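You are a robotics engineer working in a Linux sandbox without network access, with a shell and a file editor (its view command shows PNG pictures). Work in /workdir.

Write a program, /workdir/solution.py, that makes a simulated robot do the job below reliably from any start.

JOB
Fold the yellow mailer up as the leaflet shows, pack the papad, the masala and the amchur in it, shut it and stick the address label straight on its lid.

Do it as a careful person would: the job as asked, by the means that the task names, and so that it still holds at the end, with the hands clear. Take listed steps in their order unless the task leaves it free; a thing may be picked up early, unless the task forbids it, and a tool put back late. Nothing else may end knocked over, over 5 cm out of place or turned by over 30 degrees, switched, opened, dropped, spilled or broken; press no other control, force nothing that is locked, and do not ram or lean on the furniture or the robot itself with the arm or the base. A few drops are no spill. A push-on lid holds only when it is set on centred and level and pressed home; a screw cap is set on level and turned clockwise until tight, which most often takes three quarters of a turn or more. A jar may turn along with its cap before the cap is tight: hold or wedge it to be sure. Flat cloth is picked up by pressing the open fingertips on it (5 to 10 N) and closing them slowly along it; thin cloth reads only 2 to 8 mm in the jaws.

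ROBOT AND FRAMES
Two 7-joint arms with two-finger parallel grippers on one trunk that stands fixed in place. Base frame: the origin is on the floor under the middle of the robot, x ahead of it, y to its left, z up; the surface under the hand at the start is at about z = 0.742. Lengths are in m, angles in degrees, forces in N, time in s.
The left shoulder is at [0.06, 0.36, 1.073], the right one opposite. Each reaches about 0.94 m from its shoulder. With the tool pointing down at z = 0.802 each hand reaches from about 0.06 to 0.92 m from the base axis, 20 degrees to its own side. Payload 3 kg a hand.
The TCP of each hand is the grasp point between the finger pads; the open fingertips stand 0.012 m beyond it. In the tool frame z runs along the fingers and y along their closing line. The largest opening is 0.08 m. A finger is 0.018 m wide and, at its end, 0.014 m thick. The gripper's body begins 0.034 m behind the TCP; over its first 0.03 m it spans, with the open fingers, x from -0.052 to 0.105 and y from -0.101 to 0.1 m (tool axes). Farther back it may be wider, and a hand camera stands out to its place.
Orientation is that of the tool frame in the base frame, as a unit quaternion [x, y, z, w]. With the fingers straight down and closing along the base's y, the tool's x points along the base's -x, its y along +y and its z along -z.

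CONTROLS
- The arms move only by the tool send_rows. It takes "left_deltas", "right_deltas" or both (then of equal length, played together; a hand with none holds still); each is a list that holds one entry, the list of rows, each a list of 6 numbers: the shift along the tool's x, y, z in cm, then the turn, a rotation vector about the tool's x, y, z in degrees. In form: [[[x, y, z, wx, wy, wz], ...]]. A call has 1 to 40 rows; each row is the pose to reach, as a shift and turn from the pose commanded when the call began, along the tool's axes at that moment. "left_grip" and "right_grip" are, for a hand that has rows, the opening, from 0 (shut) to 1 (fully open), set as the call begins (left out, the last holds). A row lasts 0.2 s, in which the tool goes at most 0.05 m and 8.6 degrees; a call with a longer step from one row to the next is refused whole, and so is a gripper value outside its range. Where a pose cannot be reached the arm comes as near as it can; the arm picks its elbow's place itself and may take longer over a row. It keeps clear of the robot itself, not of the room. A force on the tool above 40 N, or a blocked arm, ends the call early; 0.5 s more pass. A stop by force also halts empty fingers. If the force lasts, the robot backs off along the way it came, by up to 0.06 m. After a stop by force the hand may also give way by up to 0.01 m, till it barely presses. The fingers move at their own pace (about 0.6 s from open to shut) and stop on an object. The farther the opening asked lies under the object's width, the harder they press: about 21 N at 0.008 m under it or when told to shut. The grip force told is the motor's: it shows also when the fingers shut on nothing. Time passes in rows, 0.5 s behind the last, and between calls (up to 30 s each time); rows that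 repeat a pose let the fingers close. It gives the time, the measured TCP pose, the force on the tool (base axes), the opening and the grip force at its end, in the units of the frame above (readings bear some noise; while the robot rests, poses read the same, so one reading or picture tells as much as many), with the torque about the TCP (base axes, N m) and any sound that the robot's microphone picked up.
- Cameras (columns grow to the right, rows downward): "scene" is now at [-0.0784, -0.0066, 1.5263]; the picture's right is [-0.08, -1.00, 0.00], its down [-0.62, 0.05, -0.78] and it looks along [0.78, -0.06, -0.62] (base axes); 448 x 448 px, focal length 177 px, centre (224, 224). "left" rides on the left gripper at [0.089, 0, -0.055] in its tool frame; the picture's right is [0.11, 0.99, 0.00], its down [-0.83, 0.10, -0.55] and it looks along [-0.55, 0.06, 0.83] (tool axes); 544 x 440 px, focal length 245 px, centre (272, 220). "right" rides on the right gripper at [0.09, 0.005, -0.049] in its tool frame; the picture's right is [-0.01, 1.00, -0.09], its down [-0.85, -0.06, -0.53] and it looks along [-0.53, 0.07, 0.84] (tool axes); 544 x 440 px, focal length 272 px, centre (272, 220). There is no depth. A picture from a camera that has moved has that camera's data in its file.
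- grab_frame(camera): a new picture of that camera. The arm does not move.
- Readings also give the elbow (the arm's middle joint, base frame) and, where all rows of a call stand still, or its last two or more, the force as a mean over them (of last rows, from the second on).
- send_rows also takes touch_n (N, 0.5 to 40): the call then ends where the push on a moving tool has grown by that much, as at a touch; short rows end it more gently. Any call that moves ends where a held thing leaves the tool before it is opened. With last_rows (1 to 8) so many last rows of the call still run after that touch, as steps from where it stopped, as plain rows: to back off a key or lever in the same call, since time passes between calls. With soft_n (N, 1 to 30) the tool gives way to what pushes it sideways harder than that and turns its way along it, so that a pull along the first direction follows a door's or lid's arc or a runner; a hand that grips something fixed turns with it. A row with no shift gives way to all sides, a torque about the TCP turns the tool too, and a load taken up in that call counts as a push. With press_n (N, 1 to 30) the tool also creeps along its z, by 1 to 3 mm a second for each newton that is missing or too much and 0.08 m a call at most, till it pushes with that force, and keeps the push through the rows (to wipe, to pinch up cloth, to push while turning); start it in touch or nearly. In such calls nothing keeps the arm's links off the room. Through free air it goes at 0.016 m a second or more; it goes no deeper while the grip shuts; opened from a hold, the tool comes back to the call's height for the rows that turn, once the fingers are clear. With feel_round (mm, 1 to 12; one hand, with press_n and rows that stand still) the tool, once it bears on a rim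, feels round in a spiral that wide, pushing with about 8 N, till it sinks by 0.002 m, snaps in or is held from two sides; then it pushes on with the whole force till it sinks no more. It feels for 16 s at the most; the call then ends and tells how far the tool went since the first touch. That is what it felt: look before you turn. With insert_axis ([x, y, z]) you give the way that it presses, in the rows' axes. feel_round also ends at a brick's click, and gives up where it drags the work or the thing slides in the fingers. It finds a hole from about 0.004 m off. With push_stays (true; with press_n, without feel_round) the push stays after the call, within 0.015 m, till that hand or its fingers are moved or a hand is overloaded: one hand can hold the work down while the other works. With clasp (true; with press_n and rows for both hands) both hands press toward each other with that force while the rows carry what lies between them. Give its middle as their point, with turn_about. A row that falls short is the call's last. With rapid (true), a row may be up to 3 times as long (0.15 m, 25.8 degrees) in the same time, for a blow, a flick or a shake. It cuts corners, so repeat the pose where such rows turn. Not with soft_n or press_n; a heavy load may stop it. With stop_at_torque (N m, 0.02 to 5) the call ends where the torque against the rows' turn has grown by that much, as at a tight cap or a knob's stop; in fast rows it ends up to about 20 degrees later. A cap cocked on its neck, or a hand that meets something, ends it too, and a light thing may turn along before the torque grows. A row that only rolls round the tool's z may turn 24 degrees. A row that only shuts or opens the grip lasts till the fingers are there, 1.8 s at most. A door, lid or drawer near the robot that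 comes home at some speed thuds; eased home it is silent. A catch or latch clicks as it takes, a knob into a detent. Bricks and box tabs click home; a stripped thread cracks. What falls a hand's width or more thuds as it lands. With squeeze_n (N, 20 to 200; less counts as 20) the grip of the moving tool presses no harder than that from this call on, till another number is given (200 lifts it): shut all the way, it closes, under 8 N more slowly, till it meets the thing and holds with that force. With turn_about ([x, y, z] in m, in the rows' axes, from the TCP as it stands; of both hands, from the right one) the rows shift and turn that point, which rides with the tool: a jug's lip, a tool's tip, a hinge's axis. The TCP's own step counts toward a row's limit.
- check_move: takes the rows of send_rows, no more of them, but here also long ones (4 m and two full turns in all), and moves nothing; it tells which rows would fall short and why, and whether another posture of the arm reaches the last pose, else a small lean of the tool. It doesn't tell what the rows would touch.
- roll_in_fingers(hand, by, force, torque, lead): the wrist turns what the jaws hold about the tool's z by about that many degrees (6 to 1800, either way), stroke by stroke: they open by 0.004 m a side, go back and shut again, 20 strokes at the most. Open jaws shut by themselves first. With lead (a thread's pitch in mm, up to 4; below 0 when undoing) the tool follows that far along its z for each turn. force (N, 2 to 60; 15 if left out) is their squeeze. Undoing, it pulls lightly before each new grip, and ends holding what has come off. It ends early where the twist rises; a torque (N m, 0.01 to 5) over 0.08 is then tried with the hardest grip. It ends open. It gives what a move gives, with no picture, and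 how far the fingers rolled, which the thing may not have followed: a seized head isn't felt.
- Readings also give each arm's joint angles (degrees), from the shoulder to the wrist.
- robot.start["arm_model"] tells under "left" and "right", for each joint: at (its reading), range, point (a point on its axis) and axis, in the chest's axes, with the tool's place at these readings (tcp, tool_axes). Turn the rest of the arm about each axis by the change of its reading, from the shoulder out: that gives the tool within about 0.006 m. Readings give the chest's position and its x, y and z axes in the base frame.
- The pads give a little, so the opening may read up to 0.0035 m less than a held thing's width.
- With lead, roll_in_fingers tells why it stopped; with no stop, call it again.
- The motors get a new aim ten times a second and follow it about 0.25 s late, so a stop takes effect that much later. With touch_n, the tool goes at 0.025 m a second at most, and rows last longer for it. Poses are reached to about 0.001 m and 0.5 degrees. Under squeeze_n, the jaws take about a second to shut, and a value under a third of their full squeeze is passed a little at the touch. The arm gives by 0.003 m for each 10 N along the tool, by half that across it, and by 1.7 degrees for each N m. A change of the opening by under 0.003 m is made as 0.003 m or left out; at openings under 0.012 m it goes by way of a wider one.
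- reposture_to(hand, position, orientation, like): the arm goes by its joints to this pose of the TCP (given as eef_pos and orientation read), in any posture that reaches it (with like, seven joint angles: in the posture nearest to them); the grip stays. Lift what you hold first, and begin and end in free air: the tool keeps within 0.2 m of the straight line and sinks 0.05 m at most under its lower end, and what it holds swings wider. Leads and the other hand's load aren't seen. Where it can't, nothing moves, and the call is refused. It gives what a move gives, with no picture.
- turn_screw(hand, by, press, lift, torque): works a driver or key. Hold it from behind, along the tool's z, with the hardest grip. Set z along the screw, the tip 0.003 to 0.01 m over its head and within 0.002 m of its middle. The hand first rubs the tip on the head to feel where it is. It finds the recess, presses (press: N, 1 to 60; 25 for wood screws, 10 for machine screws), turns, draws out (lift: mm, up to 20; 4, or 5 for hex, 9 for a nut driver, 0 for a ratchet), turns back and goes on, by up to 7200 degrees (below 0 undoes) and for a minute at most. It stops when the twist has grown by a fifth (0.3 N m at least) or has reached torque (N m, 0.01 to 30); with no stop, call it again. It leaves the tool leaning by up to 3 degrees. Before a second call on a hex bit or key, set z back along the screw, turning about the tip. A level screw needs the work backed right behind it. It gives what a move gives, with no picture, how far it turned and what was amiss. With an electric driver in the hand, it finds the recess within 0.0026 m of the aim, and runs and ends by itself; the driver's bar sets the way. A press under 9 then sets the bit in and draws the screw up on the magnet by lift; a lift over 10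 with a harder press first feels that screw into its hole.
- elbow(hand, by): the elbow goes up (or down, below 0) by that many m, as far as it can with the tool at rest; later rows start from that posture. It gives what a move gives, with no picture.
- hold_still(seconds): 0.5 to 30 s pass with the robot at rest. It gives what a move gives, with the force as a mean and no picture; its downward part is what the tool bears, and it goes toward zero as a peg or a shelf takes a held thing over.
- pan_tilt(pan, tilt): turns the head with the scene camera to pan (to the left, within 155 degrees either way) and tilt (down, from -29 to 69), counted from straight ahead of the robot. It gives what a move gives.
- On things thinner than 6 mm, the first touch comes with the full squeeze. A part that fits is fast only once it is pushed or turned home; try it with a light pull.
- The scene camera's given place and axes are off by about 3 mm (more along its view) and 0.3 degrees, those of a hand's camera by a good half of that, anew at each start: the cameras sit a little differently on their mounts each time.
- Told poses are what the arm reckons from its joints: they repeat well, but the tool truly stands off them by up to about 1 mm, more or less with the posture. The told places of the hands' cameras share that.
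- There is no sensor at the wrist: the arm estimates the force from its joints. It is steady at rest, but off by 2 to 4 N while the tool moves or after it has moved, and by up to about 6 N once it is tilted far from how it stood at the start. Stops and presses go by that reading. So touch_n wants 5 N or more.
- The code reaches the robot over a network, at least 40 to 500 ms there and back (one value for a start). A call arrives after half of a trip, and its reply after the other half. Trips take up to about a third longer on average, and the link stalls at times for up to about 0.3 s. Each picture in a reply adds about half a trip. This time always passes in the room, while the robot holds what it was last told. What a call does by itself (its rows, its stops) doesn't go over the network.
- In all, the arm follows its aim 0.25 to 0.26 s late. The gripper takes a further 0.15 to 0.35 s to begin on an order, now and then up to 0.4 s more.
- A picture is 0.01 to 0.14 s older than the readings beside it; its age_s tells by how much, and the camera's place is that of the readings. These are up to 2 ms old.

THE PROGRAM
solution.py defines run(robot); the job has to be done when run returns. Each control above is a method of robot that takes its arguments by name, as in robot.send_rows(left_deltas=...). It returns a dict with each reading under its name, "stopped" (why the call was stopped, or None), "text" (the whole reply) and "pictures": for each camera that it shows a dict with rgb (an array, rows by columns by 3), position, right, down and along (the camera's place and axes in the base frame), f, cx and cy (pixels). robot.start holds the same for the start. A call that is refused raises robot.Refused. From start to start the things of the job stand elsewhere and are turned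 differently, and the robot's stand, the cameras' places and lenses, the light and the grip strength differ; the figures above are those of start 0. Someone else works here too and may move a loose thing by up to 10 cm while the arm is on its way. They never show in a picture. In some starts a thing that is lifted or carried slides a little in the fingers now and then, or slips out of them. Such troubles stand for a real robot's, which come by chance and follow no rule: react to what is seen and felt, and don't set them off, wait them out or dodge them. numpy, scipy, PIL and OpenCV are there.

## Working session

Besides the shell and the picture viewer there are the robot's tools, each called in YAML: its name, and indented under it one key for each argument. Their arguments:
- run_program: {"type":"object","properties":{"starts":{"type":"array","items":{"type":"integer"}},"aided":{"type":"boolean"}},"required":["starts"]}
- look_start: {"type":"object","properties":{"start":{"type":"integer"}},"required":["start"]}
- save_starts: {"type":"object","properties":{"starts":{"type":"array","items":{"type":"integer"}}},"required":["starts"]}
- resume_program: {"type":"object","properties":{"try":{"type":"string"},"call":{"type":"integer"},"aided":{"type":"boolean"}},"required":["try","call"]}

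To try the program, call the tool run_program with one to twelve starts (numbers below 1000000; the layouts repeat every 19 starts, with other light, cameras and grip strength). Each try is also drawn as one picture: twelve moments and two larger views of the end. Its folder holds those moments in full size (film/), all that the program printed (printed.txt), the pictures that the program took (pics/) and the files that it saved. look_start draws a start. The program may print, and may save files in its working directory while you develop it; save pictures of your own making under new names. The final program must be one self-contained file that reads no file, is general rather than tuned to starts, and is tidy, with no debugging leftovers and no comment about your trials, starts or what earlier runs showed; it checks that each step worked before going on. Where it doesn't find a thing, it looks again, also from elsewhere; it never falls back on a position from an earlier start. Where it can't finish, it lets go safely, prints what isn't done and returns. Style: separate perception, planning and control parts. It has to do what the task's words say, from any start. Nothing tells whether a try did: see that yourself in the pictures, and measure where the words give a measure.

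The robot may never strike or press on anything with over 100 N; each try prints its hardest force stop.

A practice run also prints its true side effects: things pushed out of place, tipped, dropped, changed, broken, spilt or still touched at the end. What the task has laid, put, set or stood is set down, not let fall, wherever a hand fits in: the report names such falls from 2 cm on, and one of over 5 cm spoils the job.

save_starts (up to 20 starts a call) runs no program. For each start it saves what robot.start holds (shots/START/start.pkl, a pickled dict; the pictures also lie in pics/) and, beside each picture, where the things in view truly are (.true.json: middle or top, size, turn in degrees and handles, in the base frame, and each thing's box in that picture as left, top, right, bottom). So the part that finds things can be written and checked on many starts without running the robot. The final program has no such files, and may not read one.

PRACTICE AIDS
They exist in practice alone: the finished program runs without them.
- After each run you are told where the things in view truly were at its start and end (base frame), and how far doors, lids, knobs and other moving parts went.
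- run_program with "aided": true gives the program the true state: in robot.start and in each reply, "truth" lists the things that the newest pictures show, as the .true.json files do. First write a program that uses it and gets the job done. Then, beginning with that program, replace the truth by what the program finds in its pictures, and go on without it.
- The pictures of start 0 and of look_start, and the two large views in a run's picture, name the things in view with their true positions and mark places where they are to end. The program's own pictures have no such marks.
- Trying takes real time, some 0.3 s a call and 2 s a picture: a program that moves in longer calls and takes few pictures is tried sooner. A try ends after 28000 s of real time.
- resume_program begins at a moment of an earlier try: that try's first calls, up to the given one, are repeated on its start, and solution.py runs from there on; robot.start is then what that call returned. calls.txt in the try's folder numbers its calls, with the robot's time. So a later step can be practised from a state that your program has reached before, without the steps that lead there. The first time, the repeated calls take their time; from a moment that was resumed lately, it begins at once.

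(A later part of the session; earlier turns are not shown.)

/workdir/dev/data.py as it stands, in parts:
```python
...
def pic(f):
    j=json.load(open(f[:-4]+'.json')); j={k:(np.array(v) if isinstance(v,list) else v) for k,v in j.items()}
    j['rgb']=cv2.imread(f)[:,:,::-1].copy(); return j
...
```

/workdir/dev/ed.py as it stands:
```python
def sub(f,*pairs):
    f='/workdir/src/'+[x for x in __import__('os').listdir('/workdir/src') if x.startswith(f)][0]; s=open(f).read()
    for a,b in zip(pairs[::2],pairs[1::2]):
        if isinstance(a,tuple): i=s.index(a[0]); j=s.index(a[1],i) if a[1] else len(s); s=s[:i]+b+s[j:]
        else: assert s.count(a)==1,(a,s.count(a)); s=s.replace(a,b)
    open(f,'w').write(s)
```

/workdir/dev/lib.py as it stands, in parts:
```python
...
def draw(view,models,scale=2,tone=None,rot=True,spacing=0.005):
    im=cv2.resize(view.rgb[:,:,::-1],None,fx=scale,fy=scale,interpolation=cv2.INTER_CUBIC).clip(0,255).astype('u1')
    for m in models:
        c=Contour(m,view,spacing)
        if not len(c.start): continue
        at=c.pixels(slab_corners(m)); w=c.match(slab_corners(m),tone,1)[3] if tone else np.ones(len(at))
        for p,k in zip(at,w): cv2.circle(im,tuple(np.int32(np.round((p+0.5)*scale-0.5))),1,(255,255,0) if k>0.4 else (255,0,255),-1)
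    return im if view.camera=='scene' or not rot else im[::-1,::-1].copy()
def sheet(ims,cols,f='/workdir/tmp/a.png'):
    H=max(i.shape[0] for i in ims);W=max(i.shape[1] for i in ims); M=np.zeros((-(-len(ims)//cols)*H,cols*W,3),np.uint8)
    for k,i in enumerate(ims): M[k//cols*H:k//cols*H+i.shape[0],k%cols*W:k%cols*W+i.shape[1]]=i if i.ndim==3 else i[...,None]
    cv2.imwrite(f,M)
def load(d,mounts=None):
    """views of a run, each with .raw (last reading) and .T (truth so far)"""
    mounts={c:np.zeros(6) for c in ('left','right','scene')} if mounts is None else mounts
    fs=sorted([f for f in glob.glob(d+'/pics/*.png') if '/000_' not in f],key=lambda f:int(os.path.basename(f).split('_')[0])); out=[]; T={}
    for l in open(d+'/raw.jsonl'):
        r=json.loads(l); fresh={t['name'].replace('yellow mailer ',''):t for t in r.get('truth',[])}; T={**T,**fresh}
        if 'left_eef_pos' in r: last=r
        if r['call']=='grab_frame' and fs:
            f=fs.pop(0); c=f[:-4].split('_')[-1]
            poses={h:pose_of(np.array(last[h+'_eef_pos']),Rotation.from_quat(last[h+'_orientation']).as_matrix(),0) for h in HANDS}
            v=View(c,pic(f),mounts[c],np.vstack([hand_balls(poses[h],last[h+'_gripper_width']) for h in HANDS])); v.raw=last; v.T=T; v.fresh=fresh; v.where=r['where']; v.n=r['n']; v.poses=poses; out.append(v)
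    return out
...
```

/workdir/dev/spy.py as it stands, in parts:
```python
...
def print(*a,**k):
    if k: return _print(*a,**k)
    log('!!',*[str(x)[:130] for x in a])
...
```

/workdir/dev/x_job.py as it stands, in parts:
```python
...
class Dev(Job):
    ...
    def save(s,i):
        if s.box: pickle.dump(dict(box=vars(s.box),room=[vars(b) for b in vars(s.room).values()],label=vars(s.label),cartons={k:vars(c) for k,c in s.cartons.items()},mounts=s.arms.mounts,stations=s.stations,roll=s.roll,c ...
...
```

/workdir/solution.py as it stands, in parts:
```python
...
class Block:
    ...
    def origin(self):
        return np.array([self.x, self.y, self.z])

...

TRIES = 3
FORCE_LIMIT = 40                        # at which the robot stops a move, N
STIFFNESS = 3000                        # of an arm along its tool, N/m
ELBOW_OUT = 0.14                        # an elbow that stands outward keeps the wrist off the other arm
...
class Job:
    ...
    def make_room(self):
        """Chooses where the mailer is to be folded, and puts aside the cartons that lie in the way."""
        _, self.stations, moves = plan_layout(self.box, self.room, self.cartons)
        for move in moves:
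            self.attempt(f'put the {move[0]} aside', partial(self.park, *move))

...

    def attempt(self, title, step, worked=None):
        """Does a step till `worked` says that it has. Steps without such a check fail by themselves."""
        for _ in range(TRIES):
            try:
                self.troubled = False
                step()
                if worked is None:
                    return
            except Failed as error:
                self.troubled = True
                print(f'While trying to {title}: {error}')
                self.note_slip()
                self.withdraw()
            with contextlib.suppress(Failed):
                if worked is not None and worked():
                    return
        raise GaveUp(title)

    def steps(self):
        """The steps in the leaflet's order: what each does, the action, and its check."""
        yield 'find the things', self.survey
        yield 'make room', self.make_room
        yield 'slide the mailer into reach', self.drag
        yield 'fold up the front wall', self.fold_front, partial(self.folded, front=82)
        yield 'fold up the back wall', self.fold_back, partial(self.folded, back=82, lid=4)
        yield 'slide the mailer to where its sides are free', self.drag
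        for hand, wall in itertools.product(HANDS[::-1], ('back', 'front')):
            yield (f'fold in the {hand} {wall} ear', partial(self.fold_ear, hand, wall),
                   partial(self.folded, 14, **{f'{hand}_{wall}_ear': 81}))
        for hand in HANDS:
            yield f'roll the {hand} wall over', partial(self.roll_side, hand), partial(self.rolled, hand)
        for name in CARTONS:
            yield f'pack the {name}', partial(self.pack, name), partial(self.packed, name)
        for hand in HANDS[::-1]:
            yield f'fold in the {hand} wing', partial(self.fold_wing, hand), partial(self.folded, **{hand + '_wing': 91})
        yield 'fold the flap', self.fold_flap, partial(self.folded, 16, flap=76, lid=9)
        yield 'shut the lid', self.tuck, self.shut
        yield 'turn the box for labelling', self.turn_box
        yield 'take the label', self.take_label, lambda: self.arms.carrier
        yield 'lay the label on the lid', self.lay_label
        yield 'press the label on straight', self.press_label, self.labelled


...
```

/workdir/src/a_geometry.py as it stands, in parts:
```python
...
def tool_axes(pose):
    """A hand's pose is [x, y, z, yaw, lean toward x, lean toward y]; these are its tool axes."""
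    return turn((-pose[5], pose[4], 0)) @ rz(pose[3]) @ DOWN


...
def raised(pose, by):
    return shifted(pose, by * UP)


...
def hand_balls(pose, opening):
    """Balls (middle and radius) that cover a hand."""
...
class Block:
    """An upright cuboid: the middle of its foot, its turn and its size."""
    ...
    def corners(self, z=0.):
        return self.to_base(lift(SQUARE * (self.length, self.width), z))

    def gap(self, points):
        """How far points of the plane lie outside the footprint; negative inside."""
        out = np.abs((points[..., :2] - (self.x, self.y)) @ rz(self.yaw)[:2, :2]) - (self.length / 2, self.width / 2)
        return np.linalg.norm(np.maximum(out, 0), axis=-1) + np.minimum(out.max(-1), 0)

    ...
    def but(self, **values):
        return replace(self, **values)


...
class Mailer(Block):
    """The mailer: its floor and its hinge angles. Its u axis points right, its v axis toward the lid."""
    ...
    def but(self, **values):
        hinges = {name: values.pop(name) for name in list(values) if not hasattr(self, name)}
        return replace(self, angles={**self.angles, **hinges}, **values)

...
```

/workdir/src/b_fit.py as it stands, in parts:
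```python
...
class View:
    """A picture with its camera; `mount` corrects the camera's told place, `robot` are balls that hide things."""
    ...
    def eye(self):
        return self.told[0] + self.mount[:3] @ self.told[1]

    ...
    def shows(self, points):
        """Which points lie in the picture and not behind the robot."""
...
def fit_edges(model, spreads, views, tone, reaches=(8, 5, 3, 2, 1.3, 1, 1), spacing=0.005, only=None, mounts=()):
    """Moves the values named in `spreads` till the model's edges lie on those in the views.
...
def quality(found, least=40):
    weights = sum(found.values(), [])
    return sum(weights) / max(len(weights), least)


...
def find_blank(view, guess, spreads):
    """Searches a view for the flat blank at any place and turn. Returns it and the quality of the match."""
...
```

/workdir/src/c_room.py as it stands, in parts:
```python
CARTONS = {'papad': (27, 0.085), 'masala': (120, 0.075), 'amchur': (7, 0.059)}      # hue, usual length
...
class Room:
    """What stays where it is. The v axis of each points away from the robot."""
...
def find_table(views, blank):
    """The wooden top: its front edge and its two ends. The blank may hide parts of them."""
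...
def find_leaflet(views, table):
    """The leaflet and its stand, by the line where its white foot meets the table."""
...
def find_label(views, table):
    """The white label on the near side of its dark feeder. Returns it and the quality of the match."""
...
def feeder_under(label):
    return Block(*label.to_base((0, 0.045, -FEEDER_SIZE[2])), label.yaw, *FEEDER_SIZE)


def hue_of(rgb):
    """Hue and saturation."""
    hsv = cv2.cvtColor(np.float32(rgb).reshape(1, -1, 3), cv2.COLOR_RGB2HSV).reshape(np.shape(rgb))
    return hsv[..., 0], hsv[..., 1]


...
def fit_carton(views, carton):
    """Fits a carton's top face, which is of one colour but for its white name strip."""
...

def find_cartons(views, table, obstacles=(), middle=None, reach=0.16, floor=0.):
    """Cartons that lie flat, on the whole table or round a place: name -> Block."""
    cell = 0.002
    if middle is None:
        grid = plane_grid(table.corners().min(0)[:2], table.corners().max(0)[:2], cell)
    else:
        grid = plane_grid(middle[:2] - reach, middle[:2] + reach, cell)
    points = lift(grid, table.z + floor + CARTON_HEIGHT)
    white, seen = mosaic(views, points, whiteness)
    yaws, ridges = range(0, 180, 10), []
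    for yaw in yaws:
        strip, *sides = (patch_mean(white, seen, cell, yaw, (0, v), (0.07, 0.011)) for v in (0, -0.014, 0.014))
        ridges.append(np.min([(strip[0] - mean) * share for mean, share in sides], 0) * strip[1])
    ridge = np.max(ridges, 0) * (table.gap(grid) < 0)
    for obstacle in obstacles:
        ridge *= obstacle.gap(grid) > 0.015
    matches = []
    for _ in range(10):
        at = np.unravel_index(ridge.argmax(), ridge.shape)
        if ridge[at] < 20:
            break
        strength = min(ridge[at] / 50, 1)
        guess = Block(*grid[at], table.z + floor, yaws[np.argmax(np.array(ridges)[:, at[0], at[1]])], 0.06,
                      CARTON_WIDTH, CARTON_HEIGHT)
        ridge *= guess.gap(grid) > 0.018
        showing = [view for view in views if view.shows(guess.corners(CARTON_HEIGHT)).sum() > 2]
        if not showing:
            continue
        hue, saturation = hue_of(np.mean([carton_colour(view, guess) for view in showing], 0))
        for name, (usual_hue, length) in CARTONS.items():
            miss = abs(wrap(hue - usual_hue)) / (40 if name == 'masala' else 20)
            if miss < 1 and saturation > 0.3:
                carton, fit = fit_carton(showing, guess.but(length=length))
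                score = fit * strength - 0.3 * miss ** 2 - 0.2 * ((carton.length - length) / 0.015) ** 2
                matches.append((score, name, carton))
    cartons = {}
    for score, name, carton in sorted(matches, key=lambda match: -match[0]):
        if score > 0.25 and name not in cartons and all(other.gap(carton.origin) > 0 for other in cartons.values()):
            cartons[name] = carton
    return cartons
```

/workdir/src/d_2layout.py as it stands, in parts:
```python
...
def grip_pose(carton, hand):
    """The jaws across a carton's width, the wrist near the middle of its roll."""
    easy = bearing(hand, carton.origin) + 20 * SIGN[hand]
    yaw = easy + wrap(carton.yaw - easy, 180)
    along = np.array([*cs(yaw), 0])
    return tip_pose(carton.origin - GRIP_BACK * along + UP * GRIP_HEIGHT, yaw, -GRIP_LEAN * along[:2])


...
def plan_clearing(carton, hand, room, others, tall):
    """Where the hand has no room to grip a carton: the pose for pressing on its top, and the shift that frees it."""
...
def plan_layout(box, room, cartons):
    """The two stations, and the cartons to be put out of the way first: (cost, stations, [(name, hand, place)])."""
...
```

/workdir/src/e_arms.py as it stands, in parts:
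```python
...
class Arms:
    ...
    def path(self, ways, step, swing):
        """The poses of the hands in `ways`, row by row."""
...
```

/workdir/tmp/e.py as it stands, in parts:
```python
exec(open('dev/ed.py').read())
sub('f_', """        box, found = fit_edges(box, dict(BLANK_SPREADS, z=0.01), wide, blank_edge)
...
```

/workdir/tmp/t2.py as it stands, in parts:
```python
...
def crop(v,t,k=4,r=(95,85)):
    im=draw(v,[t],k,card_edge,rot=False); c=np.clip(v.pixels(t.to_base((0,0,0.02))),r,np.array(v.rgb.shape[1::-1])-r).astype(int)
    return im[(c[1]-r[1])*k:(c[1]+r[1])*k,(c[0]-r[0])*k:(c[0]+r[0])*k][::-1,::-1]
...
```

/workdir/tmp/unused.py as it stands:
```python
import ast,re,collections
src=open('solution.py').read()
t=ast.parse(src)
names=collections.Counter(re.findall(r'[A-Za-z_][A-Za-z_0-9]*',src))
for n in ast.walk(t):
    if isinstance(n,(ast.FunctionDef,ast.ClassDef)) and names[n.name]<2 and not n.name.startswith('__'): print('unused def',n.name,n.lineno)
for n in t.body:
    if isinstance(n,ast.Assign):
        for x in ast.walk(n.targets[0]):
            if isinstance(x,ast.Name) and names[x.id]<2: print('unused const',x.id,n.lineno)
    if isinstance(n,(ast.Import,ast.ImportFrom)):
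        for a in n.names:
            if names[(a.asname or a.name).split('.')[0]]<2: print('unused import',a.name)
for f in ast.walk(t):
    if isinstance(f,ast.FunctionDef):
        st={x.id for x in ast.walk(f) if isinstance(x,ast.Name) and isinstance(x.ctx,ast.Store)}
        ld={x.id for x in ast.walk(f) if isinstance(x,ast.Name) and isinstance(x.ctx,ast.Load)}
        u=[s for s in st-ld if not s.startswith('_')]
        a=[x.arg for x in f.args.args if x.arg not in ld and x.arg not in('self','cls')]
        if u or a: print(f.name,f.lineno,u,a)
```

View /workdir/tmp/a.png

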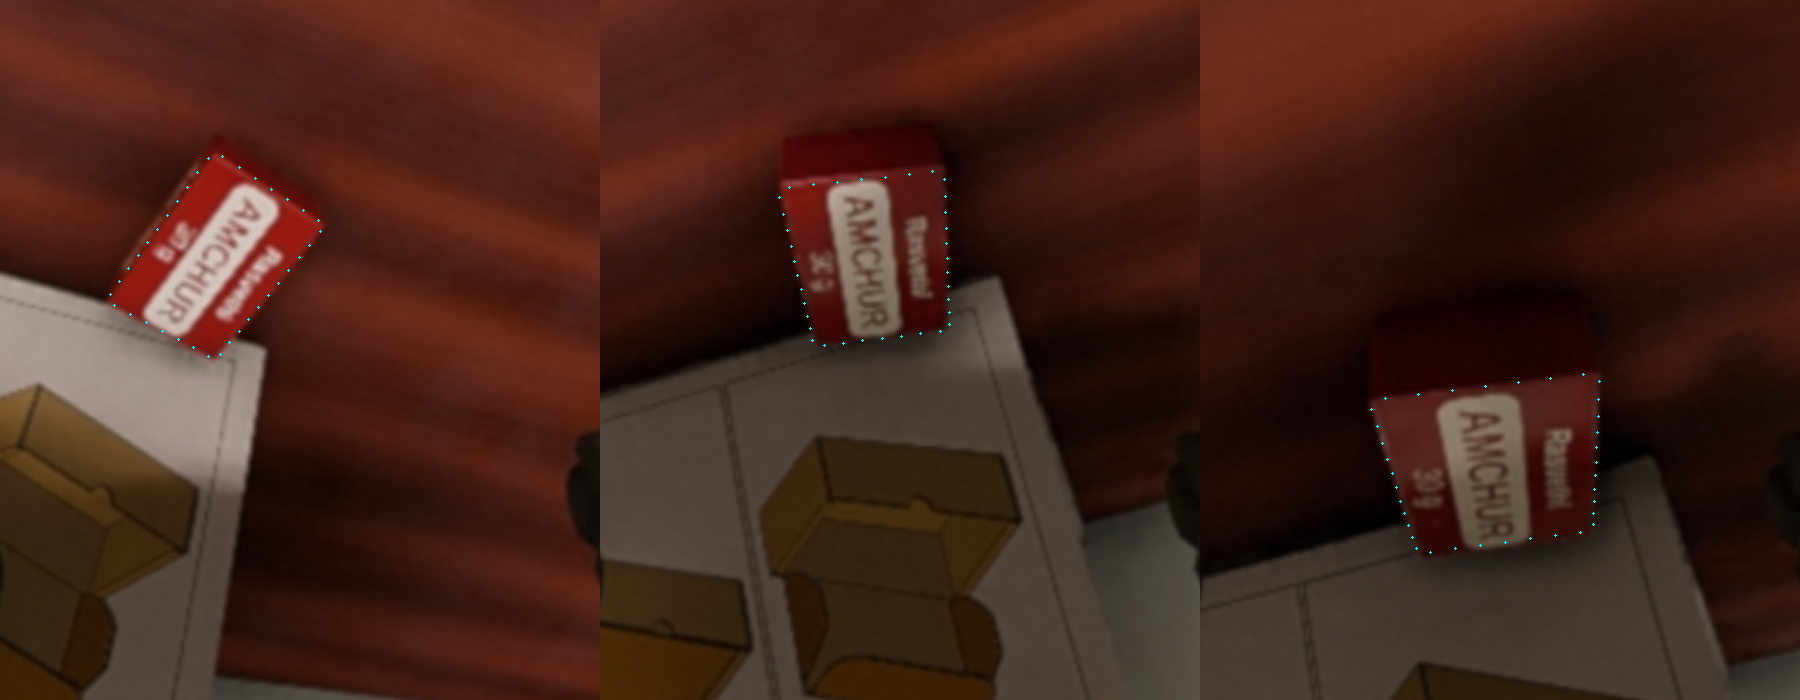

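```bash
cd /workdir && grep -n "def hand_balls" -A10 src/a_geometry.py | cut -d- -f2- && grep -n "def balls" -A10 src/a_geometry.py | cut -d- -f2-; grep -n "^CARD\|^GRIP_" src/*.py; ls runs/097_start131/pics | grep png | head -40 | tr '\n' ' '; cat runs/097_start131/pics/428_right.json | tr -d '\n ' | cut -c1-600; cat > tmp/c131.py <<'EOF'
exec(open('/workdir/dev/lib.py').read())
d='/workdir/runs/097_start131/pics/'
USUAL_BLANK = Mailer(0, 0, 0.742, 0, 0.178, 0.107, 0.058)
BLANK_SPREADS = dict(x=0.03, y=0.03, yaw=8, length=0.015, width=0.006, height=0.005)
CAM=('left','right','scene')
fs=sorted(f for f in glob.glob(d+'*.png') if '/000_' not in f)[1:10]
for z in (0.7445,0.7465,0.7485):
    M={c:np.zeros(6) for c in CAM}
    V=[View(c,pic(f),M[c]) for f in fs for c in [f[:-4].split('_')[-1]]]
    box=USUAL_BLANK.but(x=.421,y=-.297,yaw=-85,z=z)
    box,_=fit_edges(box,BLANK_SPREADS,V[:2],blank_edge)
    box,found=fit_edges(box,BLANK_SPREADS,V,blank_edge,mounts=CAM)
    print(z,round(quality(found),2),{k:np.round(v*[1e3,1e3,1e3,1,1,1],2).tolist() for k,v in M.items()})
    W=[View('right',pic(d+f'{n}_right.png'),M['right']) for n in (424,426,428)]
    c=find_cartons(W[:1],Block(0.6,0,z,0,3,3,0.),(),np.array([.751,-.116,0]),0.16)
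    print({k:np.round([v.x,v.y,v.yaw,v.length,v.width],3).tolist() for k,v in c.items()})
    c2,fit=fit_carton(W[1:],c['amchur']); print(round(fit,2),round(fit_carton(W[2:],c2)[1],2))
EOF
echo; OMP_NUM_THREADS=1 python3 tmp/c131.py
```

```text
114:def hand_balls(pose, opening):
    """Balls (middle and radius) that cover a hand."""
    balls = [(0, s * (opening / 2 + y), z, r) for s in (-1, 1) for y, z, r in ((.007, .003, .015), (.017, -.022, .019))]
    balls += [(0, y, -0.066, 0.037) for y in (-0.072, -0.036, 0, 0.036, 0.072)]
    balls += [(-0.04, 0, -0.063, 0.026), (0.055, 0, -0.085, 0.016), (0.094, 0, -0.063, 0.024)]
    balls += [(0, 0, -z, 0.052) for z in (0.13, 0.18, 0.23)]
    balls = np.array(balls)
    balls[:, :3] = balls[:, :3] @ tool_axes(pose).T + pose[:3]
    return balls


162:    def balls(self, joints):
        """Balls that cover the arm from the shoulder to the wrist."""
        points = self.place(joints)[0]
        return lift(np.vstack([np.linspace(points[0], points[3], 5), np.linspace(points[3], points[5], 8)[1:]]), 0.08)


@dataclass
class Block:
    """An upright cuboid: the middle of its foot, its turn and its size."""
    x: float
    y: float
src/a_geometry.py:31:CARD = 0.003                        # thickness of the mailer's card
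src/d_2layout.py:7:GRIP_HEIGHT = 0.0105                    # from the bottom of a held carton up to the fingertips
src/d_2layout.py:8:GRIP_BACK, GRIP_LEAN = 0.008, 6         # a carton is held off its middle and aslant, so that the hand clears the lid
000_left.png 000_right.png 000_scene.png 002_scene.png 005_left.png 006_right.png 007_scene.png 011_left.png 013_left.png 016_left.png 021_right.png 024_right.png 026_right.png 036_left.png 039_left.png 041_left.png 054_left.png 056_left.png 059_left.png 071_left.png 074_left.png 076_left.png 087_left.png 088_right.png 089_scene.png 104_left.png 105_right.png 106_scene.png 115_left.png 116_right.png 117_scene.png 121_left.png 122_right.png 123_scene.png 135_left.png 136_right.png 137_scene.png 144_left.png 145_right.png 146_scene.png {"position":[0.6488,-0.0521,0.8393],"right":[0.5394,0.8347,0.1112],"down":[0.5841,-0.466,0.6646],"along":[0.6065,-0.2936,-0.7388],"f":234.7,"cx":272.0,"cy":220.0,"age_s":0.026}

0.7445 0.87 {'left': [0.33, -0.18, 1.1, 0.06, 0.13, 0.04], 'right': [-2.35, -0.82, 3.9, -0.01, 0.01, 0.11], 'scene': [0.79, 0.17, 3.33, -0.1, 0.15, 0.02]}
{'amchur': [0.751, -0.116, 149.877, 0.055, 0.038]}
0.76 0.82
0.7465 0.87 {'left': [0.5, 0.66, -0.64, 0.07, 0.12, 0.05], 'right': [-2.17, 0.1, 2.18, -0.0, 0.01, 0.11], 'scene': [0.76, -0.11, 3.12, -0.05, 0.14, 0.03]}
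{'amchur': [0.751, -0.116, 149.86, 0.055, 0.038]}
0.76 0.81
0.7485 0.87 {'left': [0.68, 1.5, -2.39, 0.07, 0.12, 0.06], 'right': [-1.99, 1.0, 0.45, 0.01, 0.02, 0.1], 'scene': [0.72, -0.39, 2.9, 0.0, 0.13, 0.04]}
{'amchur': [0.751, -0.116, 149.865, 0.055, 0.038]}
0.77 0.84
```

```bash
cd /workdir && cat >> tmp/c131.py <<'EOF'
c=c['amchur']
for v,h in zip(W[1:],(0.09,0.03)):
    p=raised(grip_pose(c,'right'),h)
    print('pose',np.round(p,3),'camera in tool',np.round((v.told[0]-p[:3])@tool_axes(p),4))
    v.robot=hand_balls(p,0.08)
    print(v.shows(c.corners(c.height)))
c2,fit=fit_carton(W[1:],c); print(round(fit,2),round(fit_carton(W[2:],c2)[1],2))
table=find_table(V[:2],box); lf=find_leaflet(V[:3],table); print(table,lf,lf.gap(c.origin),table.gap(c.origin))
lab,_=find_label(V[:2],table)
for ns in ((424,426,428),(444,446,448),(466,468,470)):
    W=[View('right',pic(d+f'{n}_right.png'),M['right']) for n in ns]
    f=find_cartons(W[:1],table,(lf,feeder_under(lab)),np.array([.751,-.116,0]),0.161)
    print({k:np.round([v.x,v.y,v.yaw,v.length,v.width],3).tolist() for k,v in f.items()})
    c2,fit=fit_carton(W[1:],f['amchur']); print(round(fit,2),round(fit_carton(W[2:],c2)[1],2))
EOF
OMP_NUM_THREADS=1 python3 tmp/c131.py | tail -12; sed -n 385,425p runs/097_start131/calls.txt | tr '\n' ';'; sed -n 54,64p src/e_arms.py
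```

```text
pose [  0.743  -0.111   0.862 -30.135  -5.189   3.012] camera in tool [ 0.1071  0.0045 -0.0496]
[ True  True  True  True]
pose [  0.743  -0.111   0.802 -30.135  -5.189   3.012] camera in tool [ 0.106   0.0038 -0.049 ]
[ True  True  True  True]
0.77 0.84
Block(x=np.float64(0.5761151044874702), y=np.float64(-0.3148915882115928), z=np.float64(0.7485), yaw=np.float64(-103.5), length=np.float64(0.9950000000000004), width=0.6, height=0) Block(x=np.float64(0.7930983104549417), y=np.float64(-0.3098247979618312), z=np.float64(0.7485), yaw=np.float64(-99.5), length=0.42, width=0.16, height=0.24) -0.006005281303556195 -0.1768857674645041
{'amchur': [0.73, -0.105, 150.879, 0.057, 0.039]}
0.4 0.27
{'amchur': [0.73, -0.105, 150.464, 0.057, 0.039]}
0.4 0.34
{'amchur': [0.73, -0.105, 150.715, 0.057, 0.039]}
0.42 0.31
385 798.9 s send_rows;386 799.1 s grab_frame;387 799.3 s grab_frame;388 799.6 s grab_frame;389 802.3 s send_rows;390 806.2 s send_rows;391 808.8 s send_rows;392 809.0 s grab_frame;393 811.5 s send_rows;394 811.7 s grab_frame;395 813.4 s send_rows;396 813.6 s grab_frame;397 815.6 s send_rows;398 818.1 s send_rows;399 821.5 s send_rows;400 823.4 s send_rows;401 824.3 s send_rows;402 824.4 s grab_frame;403 824.7 s grab_frame;404 825.0 s grab_frame;405 828.8 s send_rows;406 829.0 s grab_frame;407 829.3 s grab_frame;408 829.5 s grab_frame;409 832.0 s send_rows;410 835.9 s send_rows;411 838.4 s send_rows;412 838.5 s grab_frame;413 841.0 s send_rows;414 841.2 s grab_frame;415 842.9 s send_rows;416 843.1 s grab_frame;417 845.1 s send_rows;418 847.6 s send_rows;419 851.0 s send_rows;420 852.9 s send_rows;421 853.8 s send_rows;422 853.9 s grab_frame;423 854.2 s grab_frame;424 854.5 s grab_frame;425 858.0 s reposture_to;        return self.reply[hand + '_gripper_width']

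    def squeeze(self, hand):
        return self.reply[hand + '_finger_force']

    def look(self, camera):
        picture = self.robot.grab_frame(camera=camera)['pictures'][camera]
        balls = [hand_balls(self.pose(hand), self.opening(hand)) for hand in HANDS]
        balls += [self.models[hand].balls(self.joints(hand)) for hand in HANDS]
        return View(camera, picture, self.mounts[camera], np.vstack(balls))
```

```bash
cd /workdir && sed -n 153,215p src/d_2layout.py; grep -n "def way_round" -A22 src/d_3pack.py | cut -d- -f2-; sed -n 72,84p src/c_room.py; rm -f tmp/a.png; python3 - <<'EOF'
import glob,os
from PIL import Image,ImageDraw
d='/workdir/runs/097_start126/pics/'
fs=[f for f in sorted(glob.glob(d+'*_left.png')) if not os.path.exists(d+f'{int(os.path.basename(f)[:3])+1:03d}_right.png')][-9:]
im=Image.new('RGB',(400*3,300*3))
for i,f in enumerate(fs):
    p=Image.open(f).convert('RGB').crop((72,90,472,390)); ImageDraw.Draw(p).text((4,4),os.path.basename(f),fill=(0,255,0)); im.paste(p,(400*(i%3),300*(i//3)))
im.save('/workdir/tmp/a.png')
EOF
grep -c "held thing left" runs/09[067]_*/printed.txt runs/079_*/printed.txt | grep -v ":0"
```

```text
def finger_room(carton, opening, others):
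    """The room that the fingertips, open either side of a carton, leave to other things."""
    spots = [(u, side * (opening / 2 + FINGER), 0) for u in np.linspace(-0.018, 0.018, 7) for side in (-1, 1)]
    return min([other.gap(carton.to_base(spots)).min() for other in others if other is not carton], default=1)


def grip_opening(carton, others):
    openings = carton.width + np.array([0.022, 0.016, 0.011, 0.007])
    return next((opening for opening in openings if finger_room(carton, opening, others) > 0.003), openings[-1])


def hand_gap(pose, opening, room, others):
    balls = hand_balls(pose, opening)
    return min([room_gap(room, balls)] + [ball_gap(other, balls) for other in others])


def grip_cost(carton, hand, room, others):
    pose = grip_pose(carton, hand)
    gap = hand_gap(pose, carton.width + 0.024, room, others)
    return (strain(hand, wrist_of(pose)) / 0.02) ** 2 + (shortfall(gap, 0.005) / 0.005) ** 2


def plan_clearing(carton, hand, room, others, tall):
    """Where the hand has no room to grip a carton: the pose for pressing on its top, and the shift that frees it."""
    def lack(shift, wanted):
        place = carton.but(x=carton.x + shift[0], y=carton.y + shift[1])
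        fingers = finger_room(place, place.width + 0.008, others)
        return grip_cost(place, hand, room, tall) + (shortfall(fingers, wanted) / 0.002) ** 2

    def cost(shift):
        outline = np.linspace(carton.corners(), np.roll(carton.corners(), 1, 0), 6).reshape(-1, 3)
        swept = np.linspace(outline, outline + shift, 8)
        gaps = np.min([block.gap(swept) for block in (*others, *tall, room.feeder, room.leaflet)], (0, 2))
        nearer = shortfall(gaps.min(), min(gaps[0], 0.006)) + shortfall(-room.table.gap(swept[-1]).max(), 0.01)
        return lack(shift, 0.02) + (nearer / 0.001) ** 2 + np.linalg.norm(shift) / 0.04

    shift = min(lift(plane_grid((-0.105, -0.105), (0.11, 0.11), 0.015).reshape(-1, 2), 0), key=cost)
    if lack(0 * shift, 0.006) < cost(shift) + 3:
        return None
    poses = [tip_pose(carton.origin + carton.height * UP, bearing(hand, carton.origin) + twist) for twist in (0, -35, 35, -70, 70)]
    return max(poses, key=lambda pose: min(hand_gap(pose, 0, room, tall), 0.02)), shift


def packing_hand(box, carton):
    return 'right' if box.to_local(carton.origin)[0] > 0 else 'left'


def standing_lid(box):
    """The room that the lid and its wings take up while the box stands open."""
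    return Block(*box.to_base((0, box.width / 2 + 0.01, 0)), box.yaw, box.length + 2 * box.height - 0.03, 0.04, 0.23)


def plan_parking(carton, box, room, others, taken):
    """Where to put a carton, clear of the balls `taken`, till it is packed: (cost, hand, place)."""
    spots = room.table.to_base(lift(plane_grid((-0.48, -0.28), (0.48, 0.28), 0.015), 0)).reshape(-1, 3)
    spots = spots[room.table.gap(spots) < -0.04]
    spots = spots[clearance(spots + UP * 0.01, taken) > 0.035]
    places = np.vstack([lift(spots[:, :2], room.table.yaw + twist) for twist in (-45, 0, 45, 90)])
    outline = np.vstack([SQUARE, SQUARE * (0, 1)]) * (carton.length, carton.width)
    points = set_out(places, lift(outline, carton.z + 0.01))
    free = np.min([clearance(points, taken), 0.01 - room.table.gap(points)]
                  + [other.gap(points) - 0.01 for other in others], (0, 2))
    costs = (shortfall(free, 0.03) / 0.008) ** 2 + np.linalg.norm(places[:, :2] - carton.origin[:2], axis=1) / 0.3
17:def way_round(box, room, hand, pose):
    """From above a pose near the table to the side of the open box: clear of its lid and the room, short, and low."""
    s, lid = SIGN[hand], standing_lid(box)
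    start, end = raised(pose, 0.035), at(box, (s * (lid.length / 2 + 0.11), -0.04, 0.045), 0, (0, -GRIP_LEAN))
    spots = box.to_base(lift(plane_grid((0.14, 0.06), (0.35, 0.31), 0.04).reshape(-1, 2) * (s, 1), 0.045 + TIP))
    middles = [(start + end) / 2] + [np.r_[spot, turned] for spot in spots for turned in np.linspace(start[3:], end[3:], 3)]

    def cost(way):
        poses = np.linspace(way[:-1], way[1:], 7).reshape(-1, 6)
        balls = np.array([np.vstack([hand_balls(pose, 0.04), np.r_[pose[:3], 0.04]]) for pose in poses])
        lack = (shortfall(room_gap(room, balls), 0.03) + shortfall(ball_gap(lid, balls), 0.02)
                + strain(hand, poses) / 3)
        return ((lack / 0.006) ** 2).mean() + np.linalg.norm(np.diff(way[:, :3], axis=0), axis=1).sum() / 0.1 + way[0, 2] / 0.04

    return list(min((raised(np.array([start, middle, end]), z) for middle in middles for z in (0, 0.07)), key=cost))


def packing_pose(box, back, u, z, v=0., tilt=0., aside=0.):
    """A held carton, whose middle lies `back` beyond the fingertips, with its bottom at u, z in the box."""
    return at(box, (u, v + 0.0017 - back, z + GRIP_HEIGHT), 0, (-tilt, -GRIP_LEAN), (0, aside, 0))


def plan_packing(box, widths, index):
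def find_leaflet(views, table):
    """The leaflet and its stand, by the line where its white foot meets the table."""
    cell, (length, depth, _) = 0.005, LEAFLET_SIZE
    grid = plane_grid((-0.5, -0.05), (0.5, 0.28), cell)
    white, seen = mosaic(views, table.to_base(lift(grid, 0)), lambda rgb: np.log(whiteness(rgb) + 30))

    def score(yaw):
        paper, wood = (patch_mean(white, seen, cell, yaw, (0, v), (length, 0.016)) for v in (0.01, -0.01))
        return (paper[0] - wood[0]) * np.minimum(paper[1], wood[1])

    _, u, v, yaw = best_place(grid, range(-24, 25, 2), score)
    return Block(*table.to_base((u, v, 0) + rz(yaw) @ (0, depth / 2, 0)), table.yaw + yaw, *LEAFLET_SIZE)

runs/096_start112/printed.txt:1
runs/096_start119/printed.txt:1
runs/097_start126/printed.txt:3
runs/097_start130/printed.txt:1
runs/079_start66/printed.txt:1
```

View /workdir/tmp/a.png

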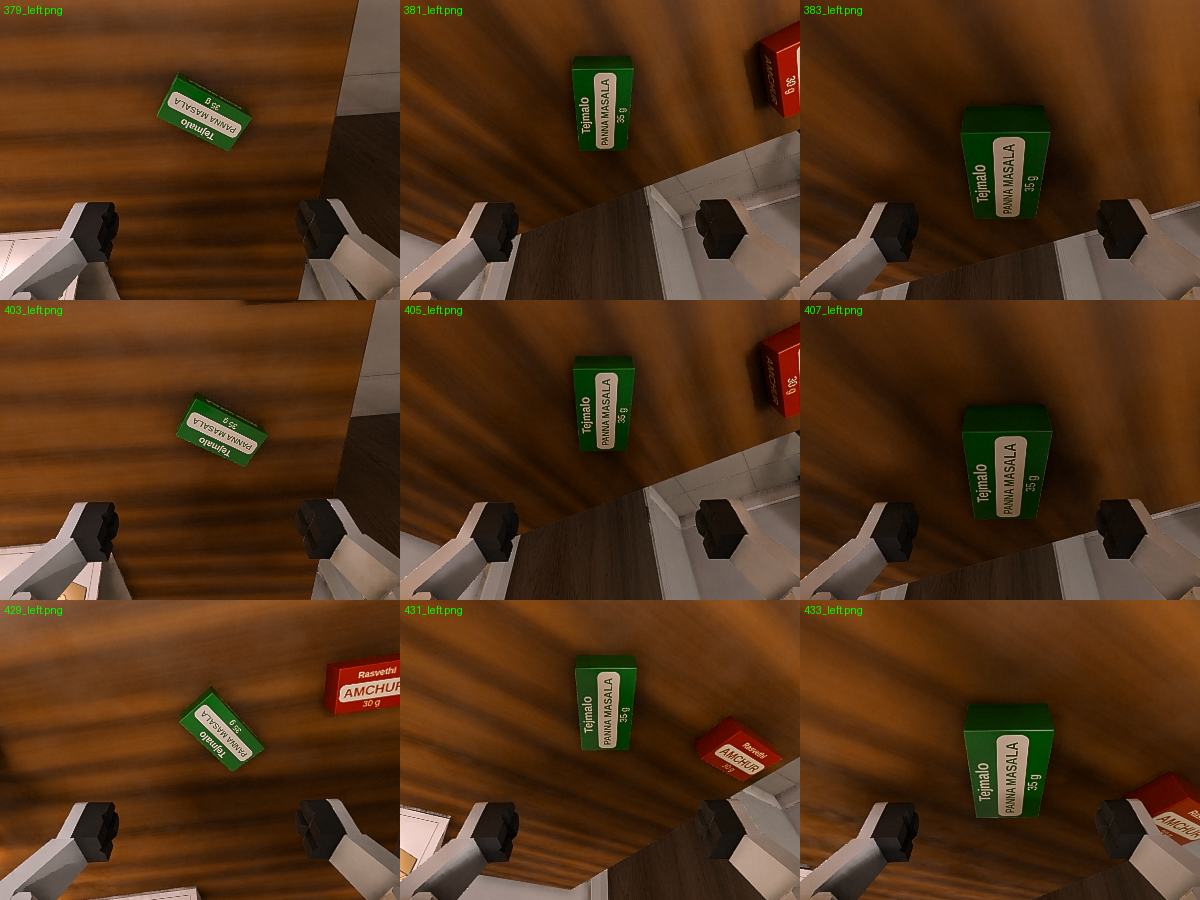

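```bash
cd /workdir && cat >> tmp/c131.py <<'EOF'
print('---')
def ground(v,px,z):
    r=np.r_[(np.array(px)-v.centre)/v.focal,1]@v.told[1]; return v.eye+r*(z-v.eye[2])/r[2]
v=View('right',pic(d+'424_right.png'),M['right'])
for px in ((0,178),(254,249)): p=ground(v,px,z); print('foot',np.round(p,3),'gap to estimate',round(lf.gap(p),3))
room=Room(table,lf,feeder_under(lab)); cartons=find_cartons(V[:2],table,(lf,room.feeder))
cost,st,moves=plan_layout(box,room,cartons)
print(st,[(m[0],m[1],np.round([m[2].x,m[2].y,m[2].yaw],3).tolist()) for m in moves])
print('clearing',plan_clearing(c,'right',room,[],[]))
ims=[]
for n in ('087_left','104_left','115_left','121_left'):
    v=View('left',pic(d+n+'.png'),M['left']); ims.append(draw(v,[c],1))
sheet(ims,2)
EOF
rm -f tmp/a.png; OMP_NUM_THREADS=1 python3 tmp/c131.py | sed -n '/---/,$p'; sed -n 215,253p src/d_2layout.py
```

```text
---
foot [ 0.737 -0.301  0.748] gap to estimate -0.024
foot [ 0.792 -0.097  0.748] gap to estimate -0.0
[[ 4.71508013e-01 -2.23896971e-02 -8.50000000e+01]
 [ 4.71508013e-01 -2.23896971e-02 -8.50000000e+01]] [('masala', 'left', [0.799, 0.079, -58.5]), ('papad', 'left', [0.778, -0.009, -13.5]), ('amchur', 'left', [0.736, -0.122, -13.5])]
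clearing (array([  0.75058469,  -0.11555266,   0.7807    , -50.50748505,
         0.        ,   0.        ]), array([-0.015,  0.015,  0.   ]))
    costs = (shortfall(free, 0.03) / 0.008) ** 2 + np.linalg.norm(places[:, :2] - carton.origin[:2], axis=1) / 0.3
    best = math.inf, None, None
    for hand in HANDS:
        reach = (strain(hand, wrist_of(grip_pose(carton, hand))) / 0.02) ** 2
        bounds = costs + reach + (shortfall(0.03, strain(hand, places)) / 0.02) ** 2
        for index in np.argsort(bounds)[:150]:
            if bounds[index] >= best[0]:
                break
            place = placed(carton, places[index])
            cost = (costs[index] + reach + grip_cost(place, hand, room, others)
                    + grip_cost(place, packing_hand(box, place), room, [standing_lid(box)]))
            if cost < best[0]:
                best = cost, hand, place
    return best


def plan_layout(box, room, cartons):
    """The two stations, and the cartons to be put out of the way first: (cost, stations, [(name, hand, place)])."""
    standing = box.but(front=82, back=82)
    pairs, costs = plan_stations((box, standing), room, cartons)
    plans = []
    while len(pairs) and len(plans) < 4 and not any(plan[0] < costs[0] + 3 for plan in plans):
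        stations, cost, moves, lying, taken = pairs[0], costs[0], [], dict(cartons), []
        for stage, station in zip((box, placed(standing, stations[0])), stations):
            swept = set_out(plan_drag(stage, station, room, cartons), blank_balls(stage, True) - (0, 0, 0, 0.008)).reshape(-1, 4)
            taken += [swept[np.unique(np.round(swept / 0.012), axis=0, return_index=True)[1]], set_out(station, work_balls(stage))]
        taken, last = np.vstack(taken), placed(standing, stations[1])
        taken = taken[taken[:, 2] - taken[:, 3] < box.z + 0.05]
        for name, carton in sorted(cartons.items(), key=lambda item: -finger_room(item[1], 0.06, cartons.values())):
            if ball_gap(carton, taken) < 0.02 or grip_cost(carton, packing_hand(last, carton), room, [standing_lid(last)]) > 4:
                extra, hand, lying[name] = plan_parking(carton, last, room, [lying[key] for key in lying if key != name], taken)
                cost += extra
                if hand is None:
                    break
                moves.append((name, hand, lying[name]))
        plans.append((cost, stations, moves))
        distinct = np.linalg.norm((pairs[:, 0] - stations[0]) * PLACE_SCALE, axis=1) > 0.05
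        pairs, costs = pairs[distinct], costs[distinct]
    return min(plans, key=lambda plan: plan[0])
```

View /workdir/tmp/a.png

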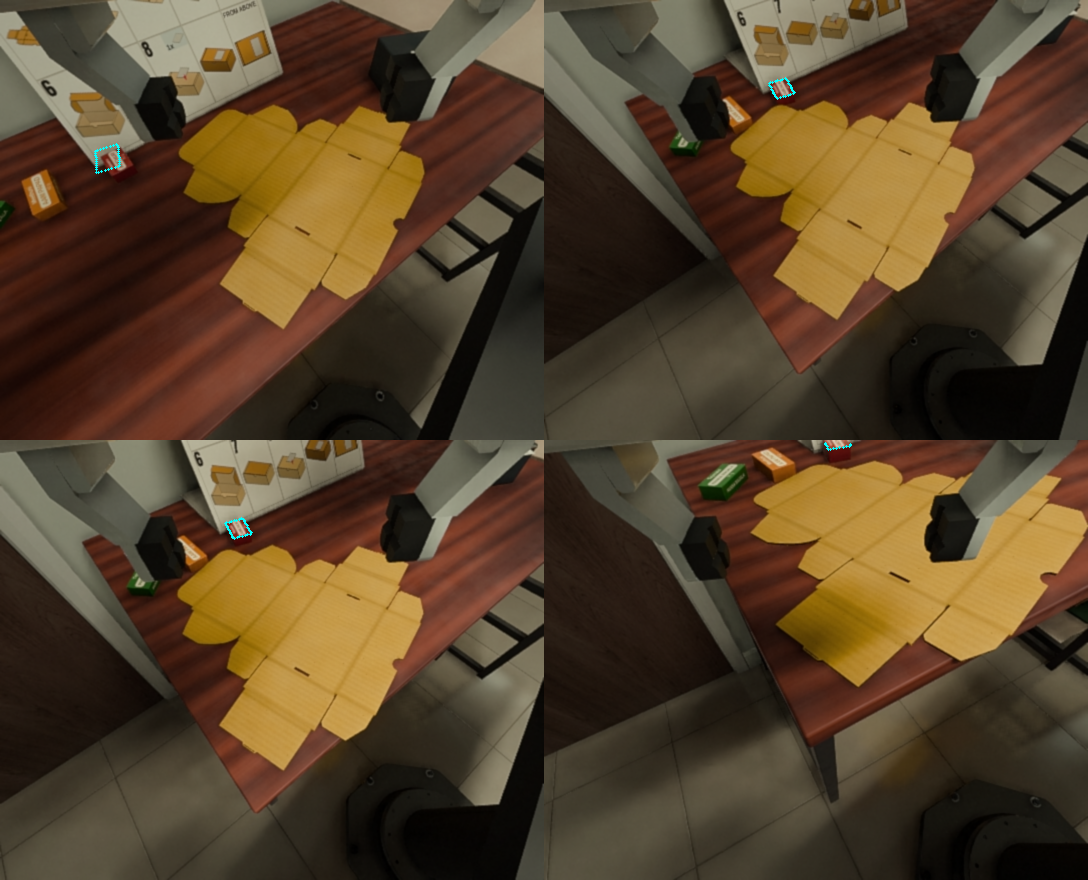

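```bash
cd /workdir && cat > tmp/fp.py <<'EOF'
exec(open('/workdir/dev/lib.py').read())
import inspect
src=open('/workdir/src/c_room.py').read(); src=src[src.index('def find_cartons'):]
exec(src.replace('def find_cartons','def all_matches').replace('> 0.015','> -0.04').replace('range(10)','range(14)').replace('    cartons = {}\n','    return matches\n'))
USUAL_BLANK = Mailer(0, 0, 0.742, 0, 0.178, 0.107, 0.058)
BLANK_SPREADS = dict(x=0.03, y=0.03, yaw=8, length=0.015, width=0.006, height=0.005)
CAM=('left','right','scene')
ds=sorted(glob.glob('/workdir/runs/09[67]_start*'))[int(sys.argv[1])::2]
out={}
for d in ds:
    al=sorted(f for f in glob.glob(d+'/pics/*.png') if '/000_' not in f); fs=al[1:10]
    M={c:np.zeros(6) for c in CAM}; cam=lambda f:f[:-4].split('_')[-1]
    V=[View(cam(f),pic(f),M[cam(f)]) for f in fs]
    box,fit=max((find_blank(v,USUAL_BLANK,BLANK_SPREADS) for v in V[:2]),key=lambda x:x[1])
    box,_=fit_edges(box,dict(BLANK_SPREADS,z=0.01),V[:2],blank_edge)
    box,found=fit_edges(box,dict(BLANK_SPREADS,z=0.003),V,blank_edge,mounts=CAM)
    table=find_table(V[:2],box); lf=find_leaflet(V[:3],table); fd=feeder_under(find_label(V[:2],table)[0])
    num=lambda f:int(os.path.basename(f)[:3]); ns={num(f) for f in al}
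    single=[f for f in al[10:] if num(f)+1 not in ns and num(f)-1 not in ns and cam(f)!='scene']
    out[d]=(M,vars(table),vars(lf),vars(fd),fs,single)
    res=[]
    for tag,views,kw in [('wide',V[:2],{})]+[(os.path.basename(f)[:-4],[View(cam(f),pic(f),M[cam(f)])],1) for f in single]:
        if kw:
            v=views[0]
            if not 0.18<v.eye[2]-table.z: continue
            a=v.told[1][2]; kw=dict(middle=v.eye+a*(table.z-v.eye[2])/a[2],reach=0.161)
        for s,n,c in all_matches(views,table,(lf,fd),**kw):
            g=min(lf.gap(c.origin),fd.gap(c.origin))
            if s>0.2 and g<0.02: res.append(f'{tag}:{n}{s:.2f}@{g*1000:.0f}{"L" if lf.gap(c.origin)<0.02 else "F"}')
    print(d[-3:],round(quality(found),2),' '.join(res),flush=True)
pickle.dump(out,open(f'/workdir/tmp/fp{sys.argv[1]}.pkl','wb'))
EOF
export OMP_NUM_THREADS=1; (timeout 500 python3 tmp/fp.py 0 > tmp/fp0.txt 2>&1 & timeout 500 python3 tmp/fp.py 1 > tmp/fp1.txt 2>&1; wait); cat tmp/fp0.txt tmp/fp1.txt | sort | cut -c1-400
```

```text
111 0.85 
112 0.85 wide:papad0.32@-8L 450_right:amchur0.77@8L
113 0.86 
114 0.86 618_right:papad0.43@-13L
115 0.88 wide:papad0.23@15L
116 0.87 036_left:papad0.38@-41L 356_left:papad0.27@1L
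117 0.85 wide:papad0.21@-13L
118 0.85 
119 0.87 
120 0.89 
121 0.89 
122 0.87 
123 0.87 581_right:papad0.30@-38L
124 0.88 
125 0.83 
126 0.84 wide:papad0.21@-1L
127 0.84 
128 0.87 wide:papad0.20@-2L wide:papad0.28@-31L 520_right:amchur0.48@-5L
129 0.85 
130 0.83 
131 0.87 wide:papad0.30@-10L 368_right:amchur0.81@-6L 424_right:amchur0.74@-6L 424_right:papad0.25@-16L 444_right:amchur0.73@-6L 444_right:papad0.28@-16L 466_right:amchur0.77@-6L
132 0.86 
133 0.88 wide:papad0.21@-11L
134 0.84 
```

```bash
cd /workdir && python3 - <<'EOF'
exec(open('dev/ed.py').read())
sub('c_', '''    """Cartons that lie flat, on the whole table or round a place: name -> Block."""
''', '''    """Cartons that lie flat, on the whole table or round a place: name -> Block.

    At the rim of an obstacle, whose print may look like a carton, they have to be seen more clearly.
    """
''',
'''        ridge *= obstacle.gap(grid) > 0.015
    matches = []
    for _ in range(10):''', '''        ridge *= obstacle.gap(grid) > -0.04
    matches = []
    for _ in range(20):''',
'''        hue, saturation = hue_of(np.mean(''', '''        doubt = 0.28 * any(obstacle.gap(guess.origin) < 0.015 for obstacle in obstacles)
        hue, saturation = hue_of(np.mean(''',
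'''score = fit * strength - 0.3 * miss''', '''score = fit * strength - doubt - 0.3 * miss''')
sub('f_', '''TRIES = 3
''', '''TRIES = 3
CARTON_TRIES = 8                        # a carton may slip or be moved more than once, and is easily taken again
''',
'''partial(self.park, *move))''', '''partial(self.park, *move), tries=CARTON_TRIES)''',
'''def attempt(self, title, step, worked=None):''', '''def attempt(self, title, step, worked=None, tries=TRIES):''',
'''        for _ in range(TRIES):
            try:
                self.troubled = False''', '''        for _ in range(tries):
            try:
                self.troubled = False''',
'''partial(self.pack, name), partial(self.packed, name)''', '''partial(self.pack, name), partial(self.packed, name), CARTON_TRIES''',
'''what each does, the action, and its check."""''', '''what each does, the action, its check, and how often it is tried."""''')
EOF
diff <(cat src_bak_096/[a-z]_*.py) <(cat src/[a-z]_*.py) | grep -c '^>'
cat > tmp/fp2.py <<'EOF'
exec(open('/workdir/dev/lib.py').read())
src=open('/workdir/src_bak_096/c_room.py').read(); exec(src[src.index('def find_cartons'):].replace('def find_cartons','def old_find'))
cam=lambda f:f[:-4].split('_')[-1]; n=0
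for d,(M,table,lf,fd,fs,single) in pickle.load(open(f'/workdir/tmp/fp{sys.argv[1]}.pkl','rb')).items():
    table,lf,fd=Block(**table),Block(**lf),Block(**fd); res=[]
    for group in [fs[:2]]+[[f] for f in single]:
        views=[View(cam(f),pic(f),M[cam(f)]) for f in group]; kw={}
        if len(group)==1:
            v=views[0]
            if not 0.18<v.eye[2]-table.z: continue
            a=v.told[1][2]; kw=dict(middle=v.eye+a*(table.z-v.eye[2])/a[2],reach=0.161)
        a,b=old_find(views,table,(lf,fd),**kw),find_cartons(views,table,(lf,fd),**kw); n+=1
        for k in CARTONS:
            if (k in a)!=(k in b): res.append(f'{os.path.basename(group[0])[:-4]}:{k}:{"lost" if k in a else "gained"}')
            elif k in a and np.linalg.norm(a[k].origin-b[k].origin)>0.002: res.append(f'{os.path.basename(group[0])[:-4]}:{k}:{np.round(a[k].origin[:2],3)}->{np.round(b[k].origin[:2],3)}')
    if res: print(d[-3:],*res,flush=True)
print(n,'looks')
EOF
export OMP_NUM_THREADS=1; (timeout 400 python3 tmp/fp2.py 0 > tmp/fp0.txt 2>&1 & timeout 400 python3 tmp/fp2.py 1 > tmp/fp1.txt 2>&1; wait); cat tmp/fp0.txt tmp/fp1.txt | cut -c1-500; cat src/[a-z]_*.py > solution.py; python3 tmp/unused.py; timeout 150 python3 dev/dry2.py 13 2>&1 | tail -5
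```

```text
14
119 600_right:papad:lost
131 368_right:amchur:[ 0.731 -0.104]->[ 0.751 -0.116] 424_right:amchur:[ 0.731 -0.104]->[ 0.751 -0.116] 444_right:amchur:[ 0.73  -0.105]->[ 0.751 -0.115] 466_right:amchur:[ 0.732 -0.105]->[ 0.751 -0.115]
117 looks
114 looks
unused def run 2256
blank_edge 458 [] ['view']
any_edge 510 [] ['view']
label_edge 651 [] ['view']
    ~~~~^^
  File "/workdir/src/f_job.py", line 288, in make_room
    self.attempt(f'put the {move[0]} aside', partial(self.park, *move), tries=CARTON_TRIES)
    ~~~~~~~~~~~~^^^^^^^^^^^^^^^^^^^^^^^^^^^^^^^^^^^^^^^^^^^^^^^^^^^^^^^^^^^^^^^^^^^^^^^^^^^
TypeError: Dry.attempt() got an unexpected keyword argument 'tries'
```

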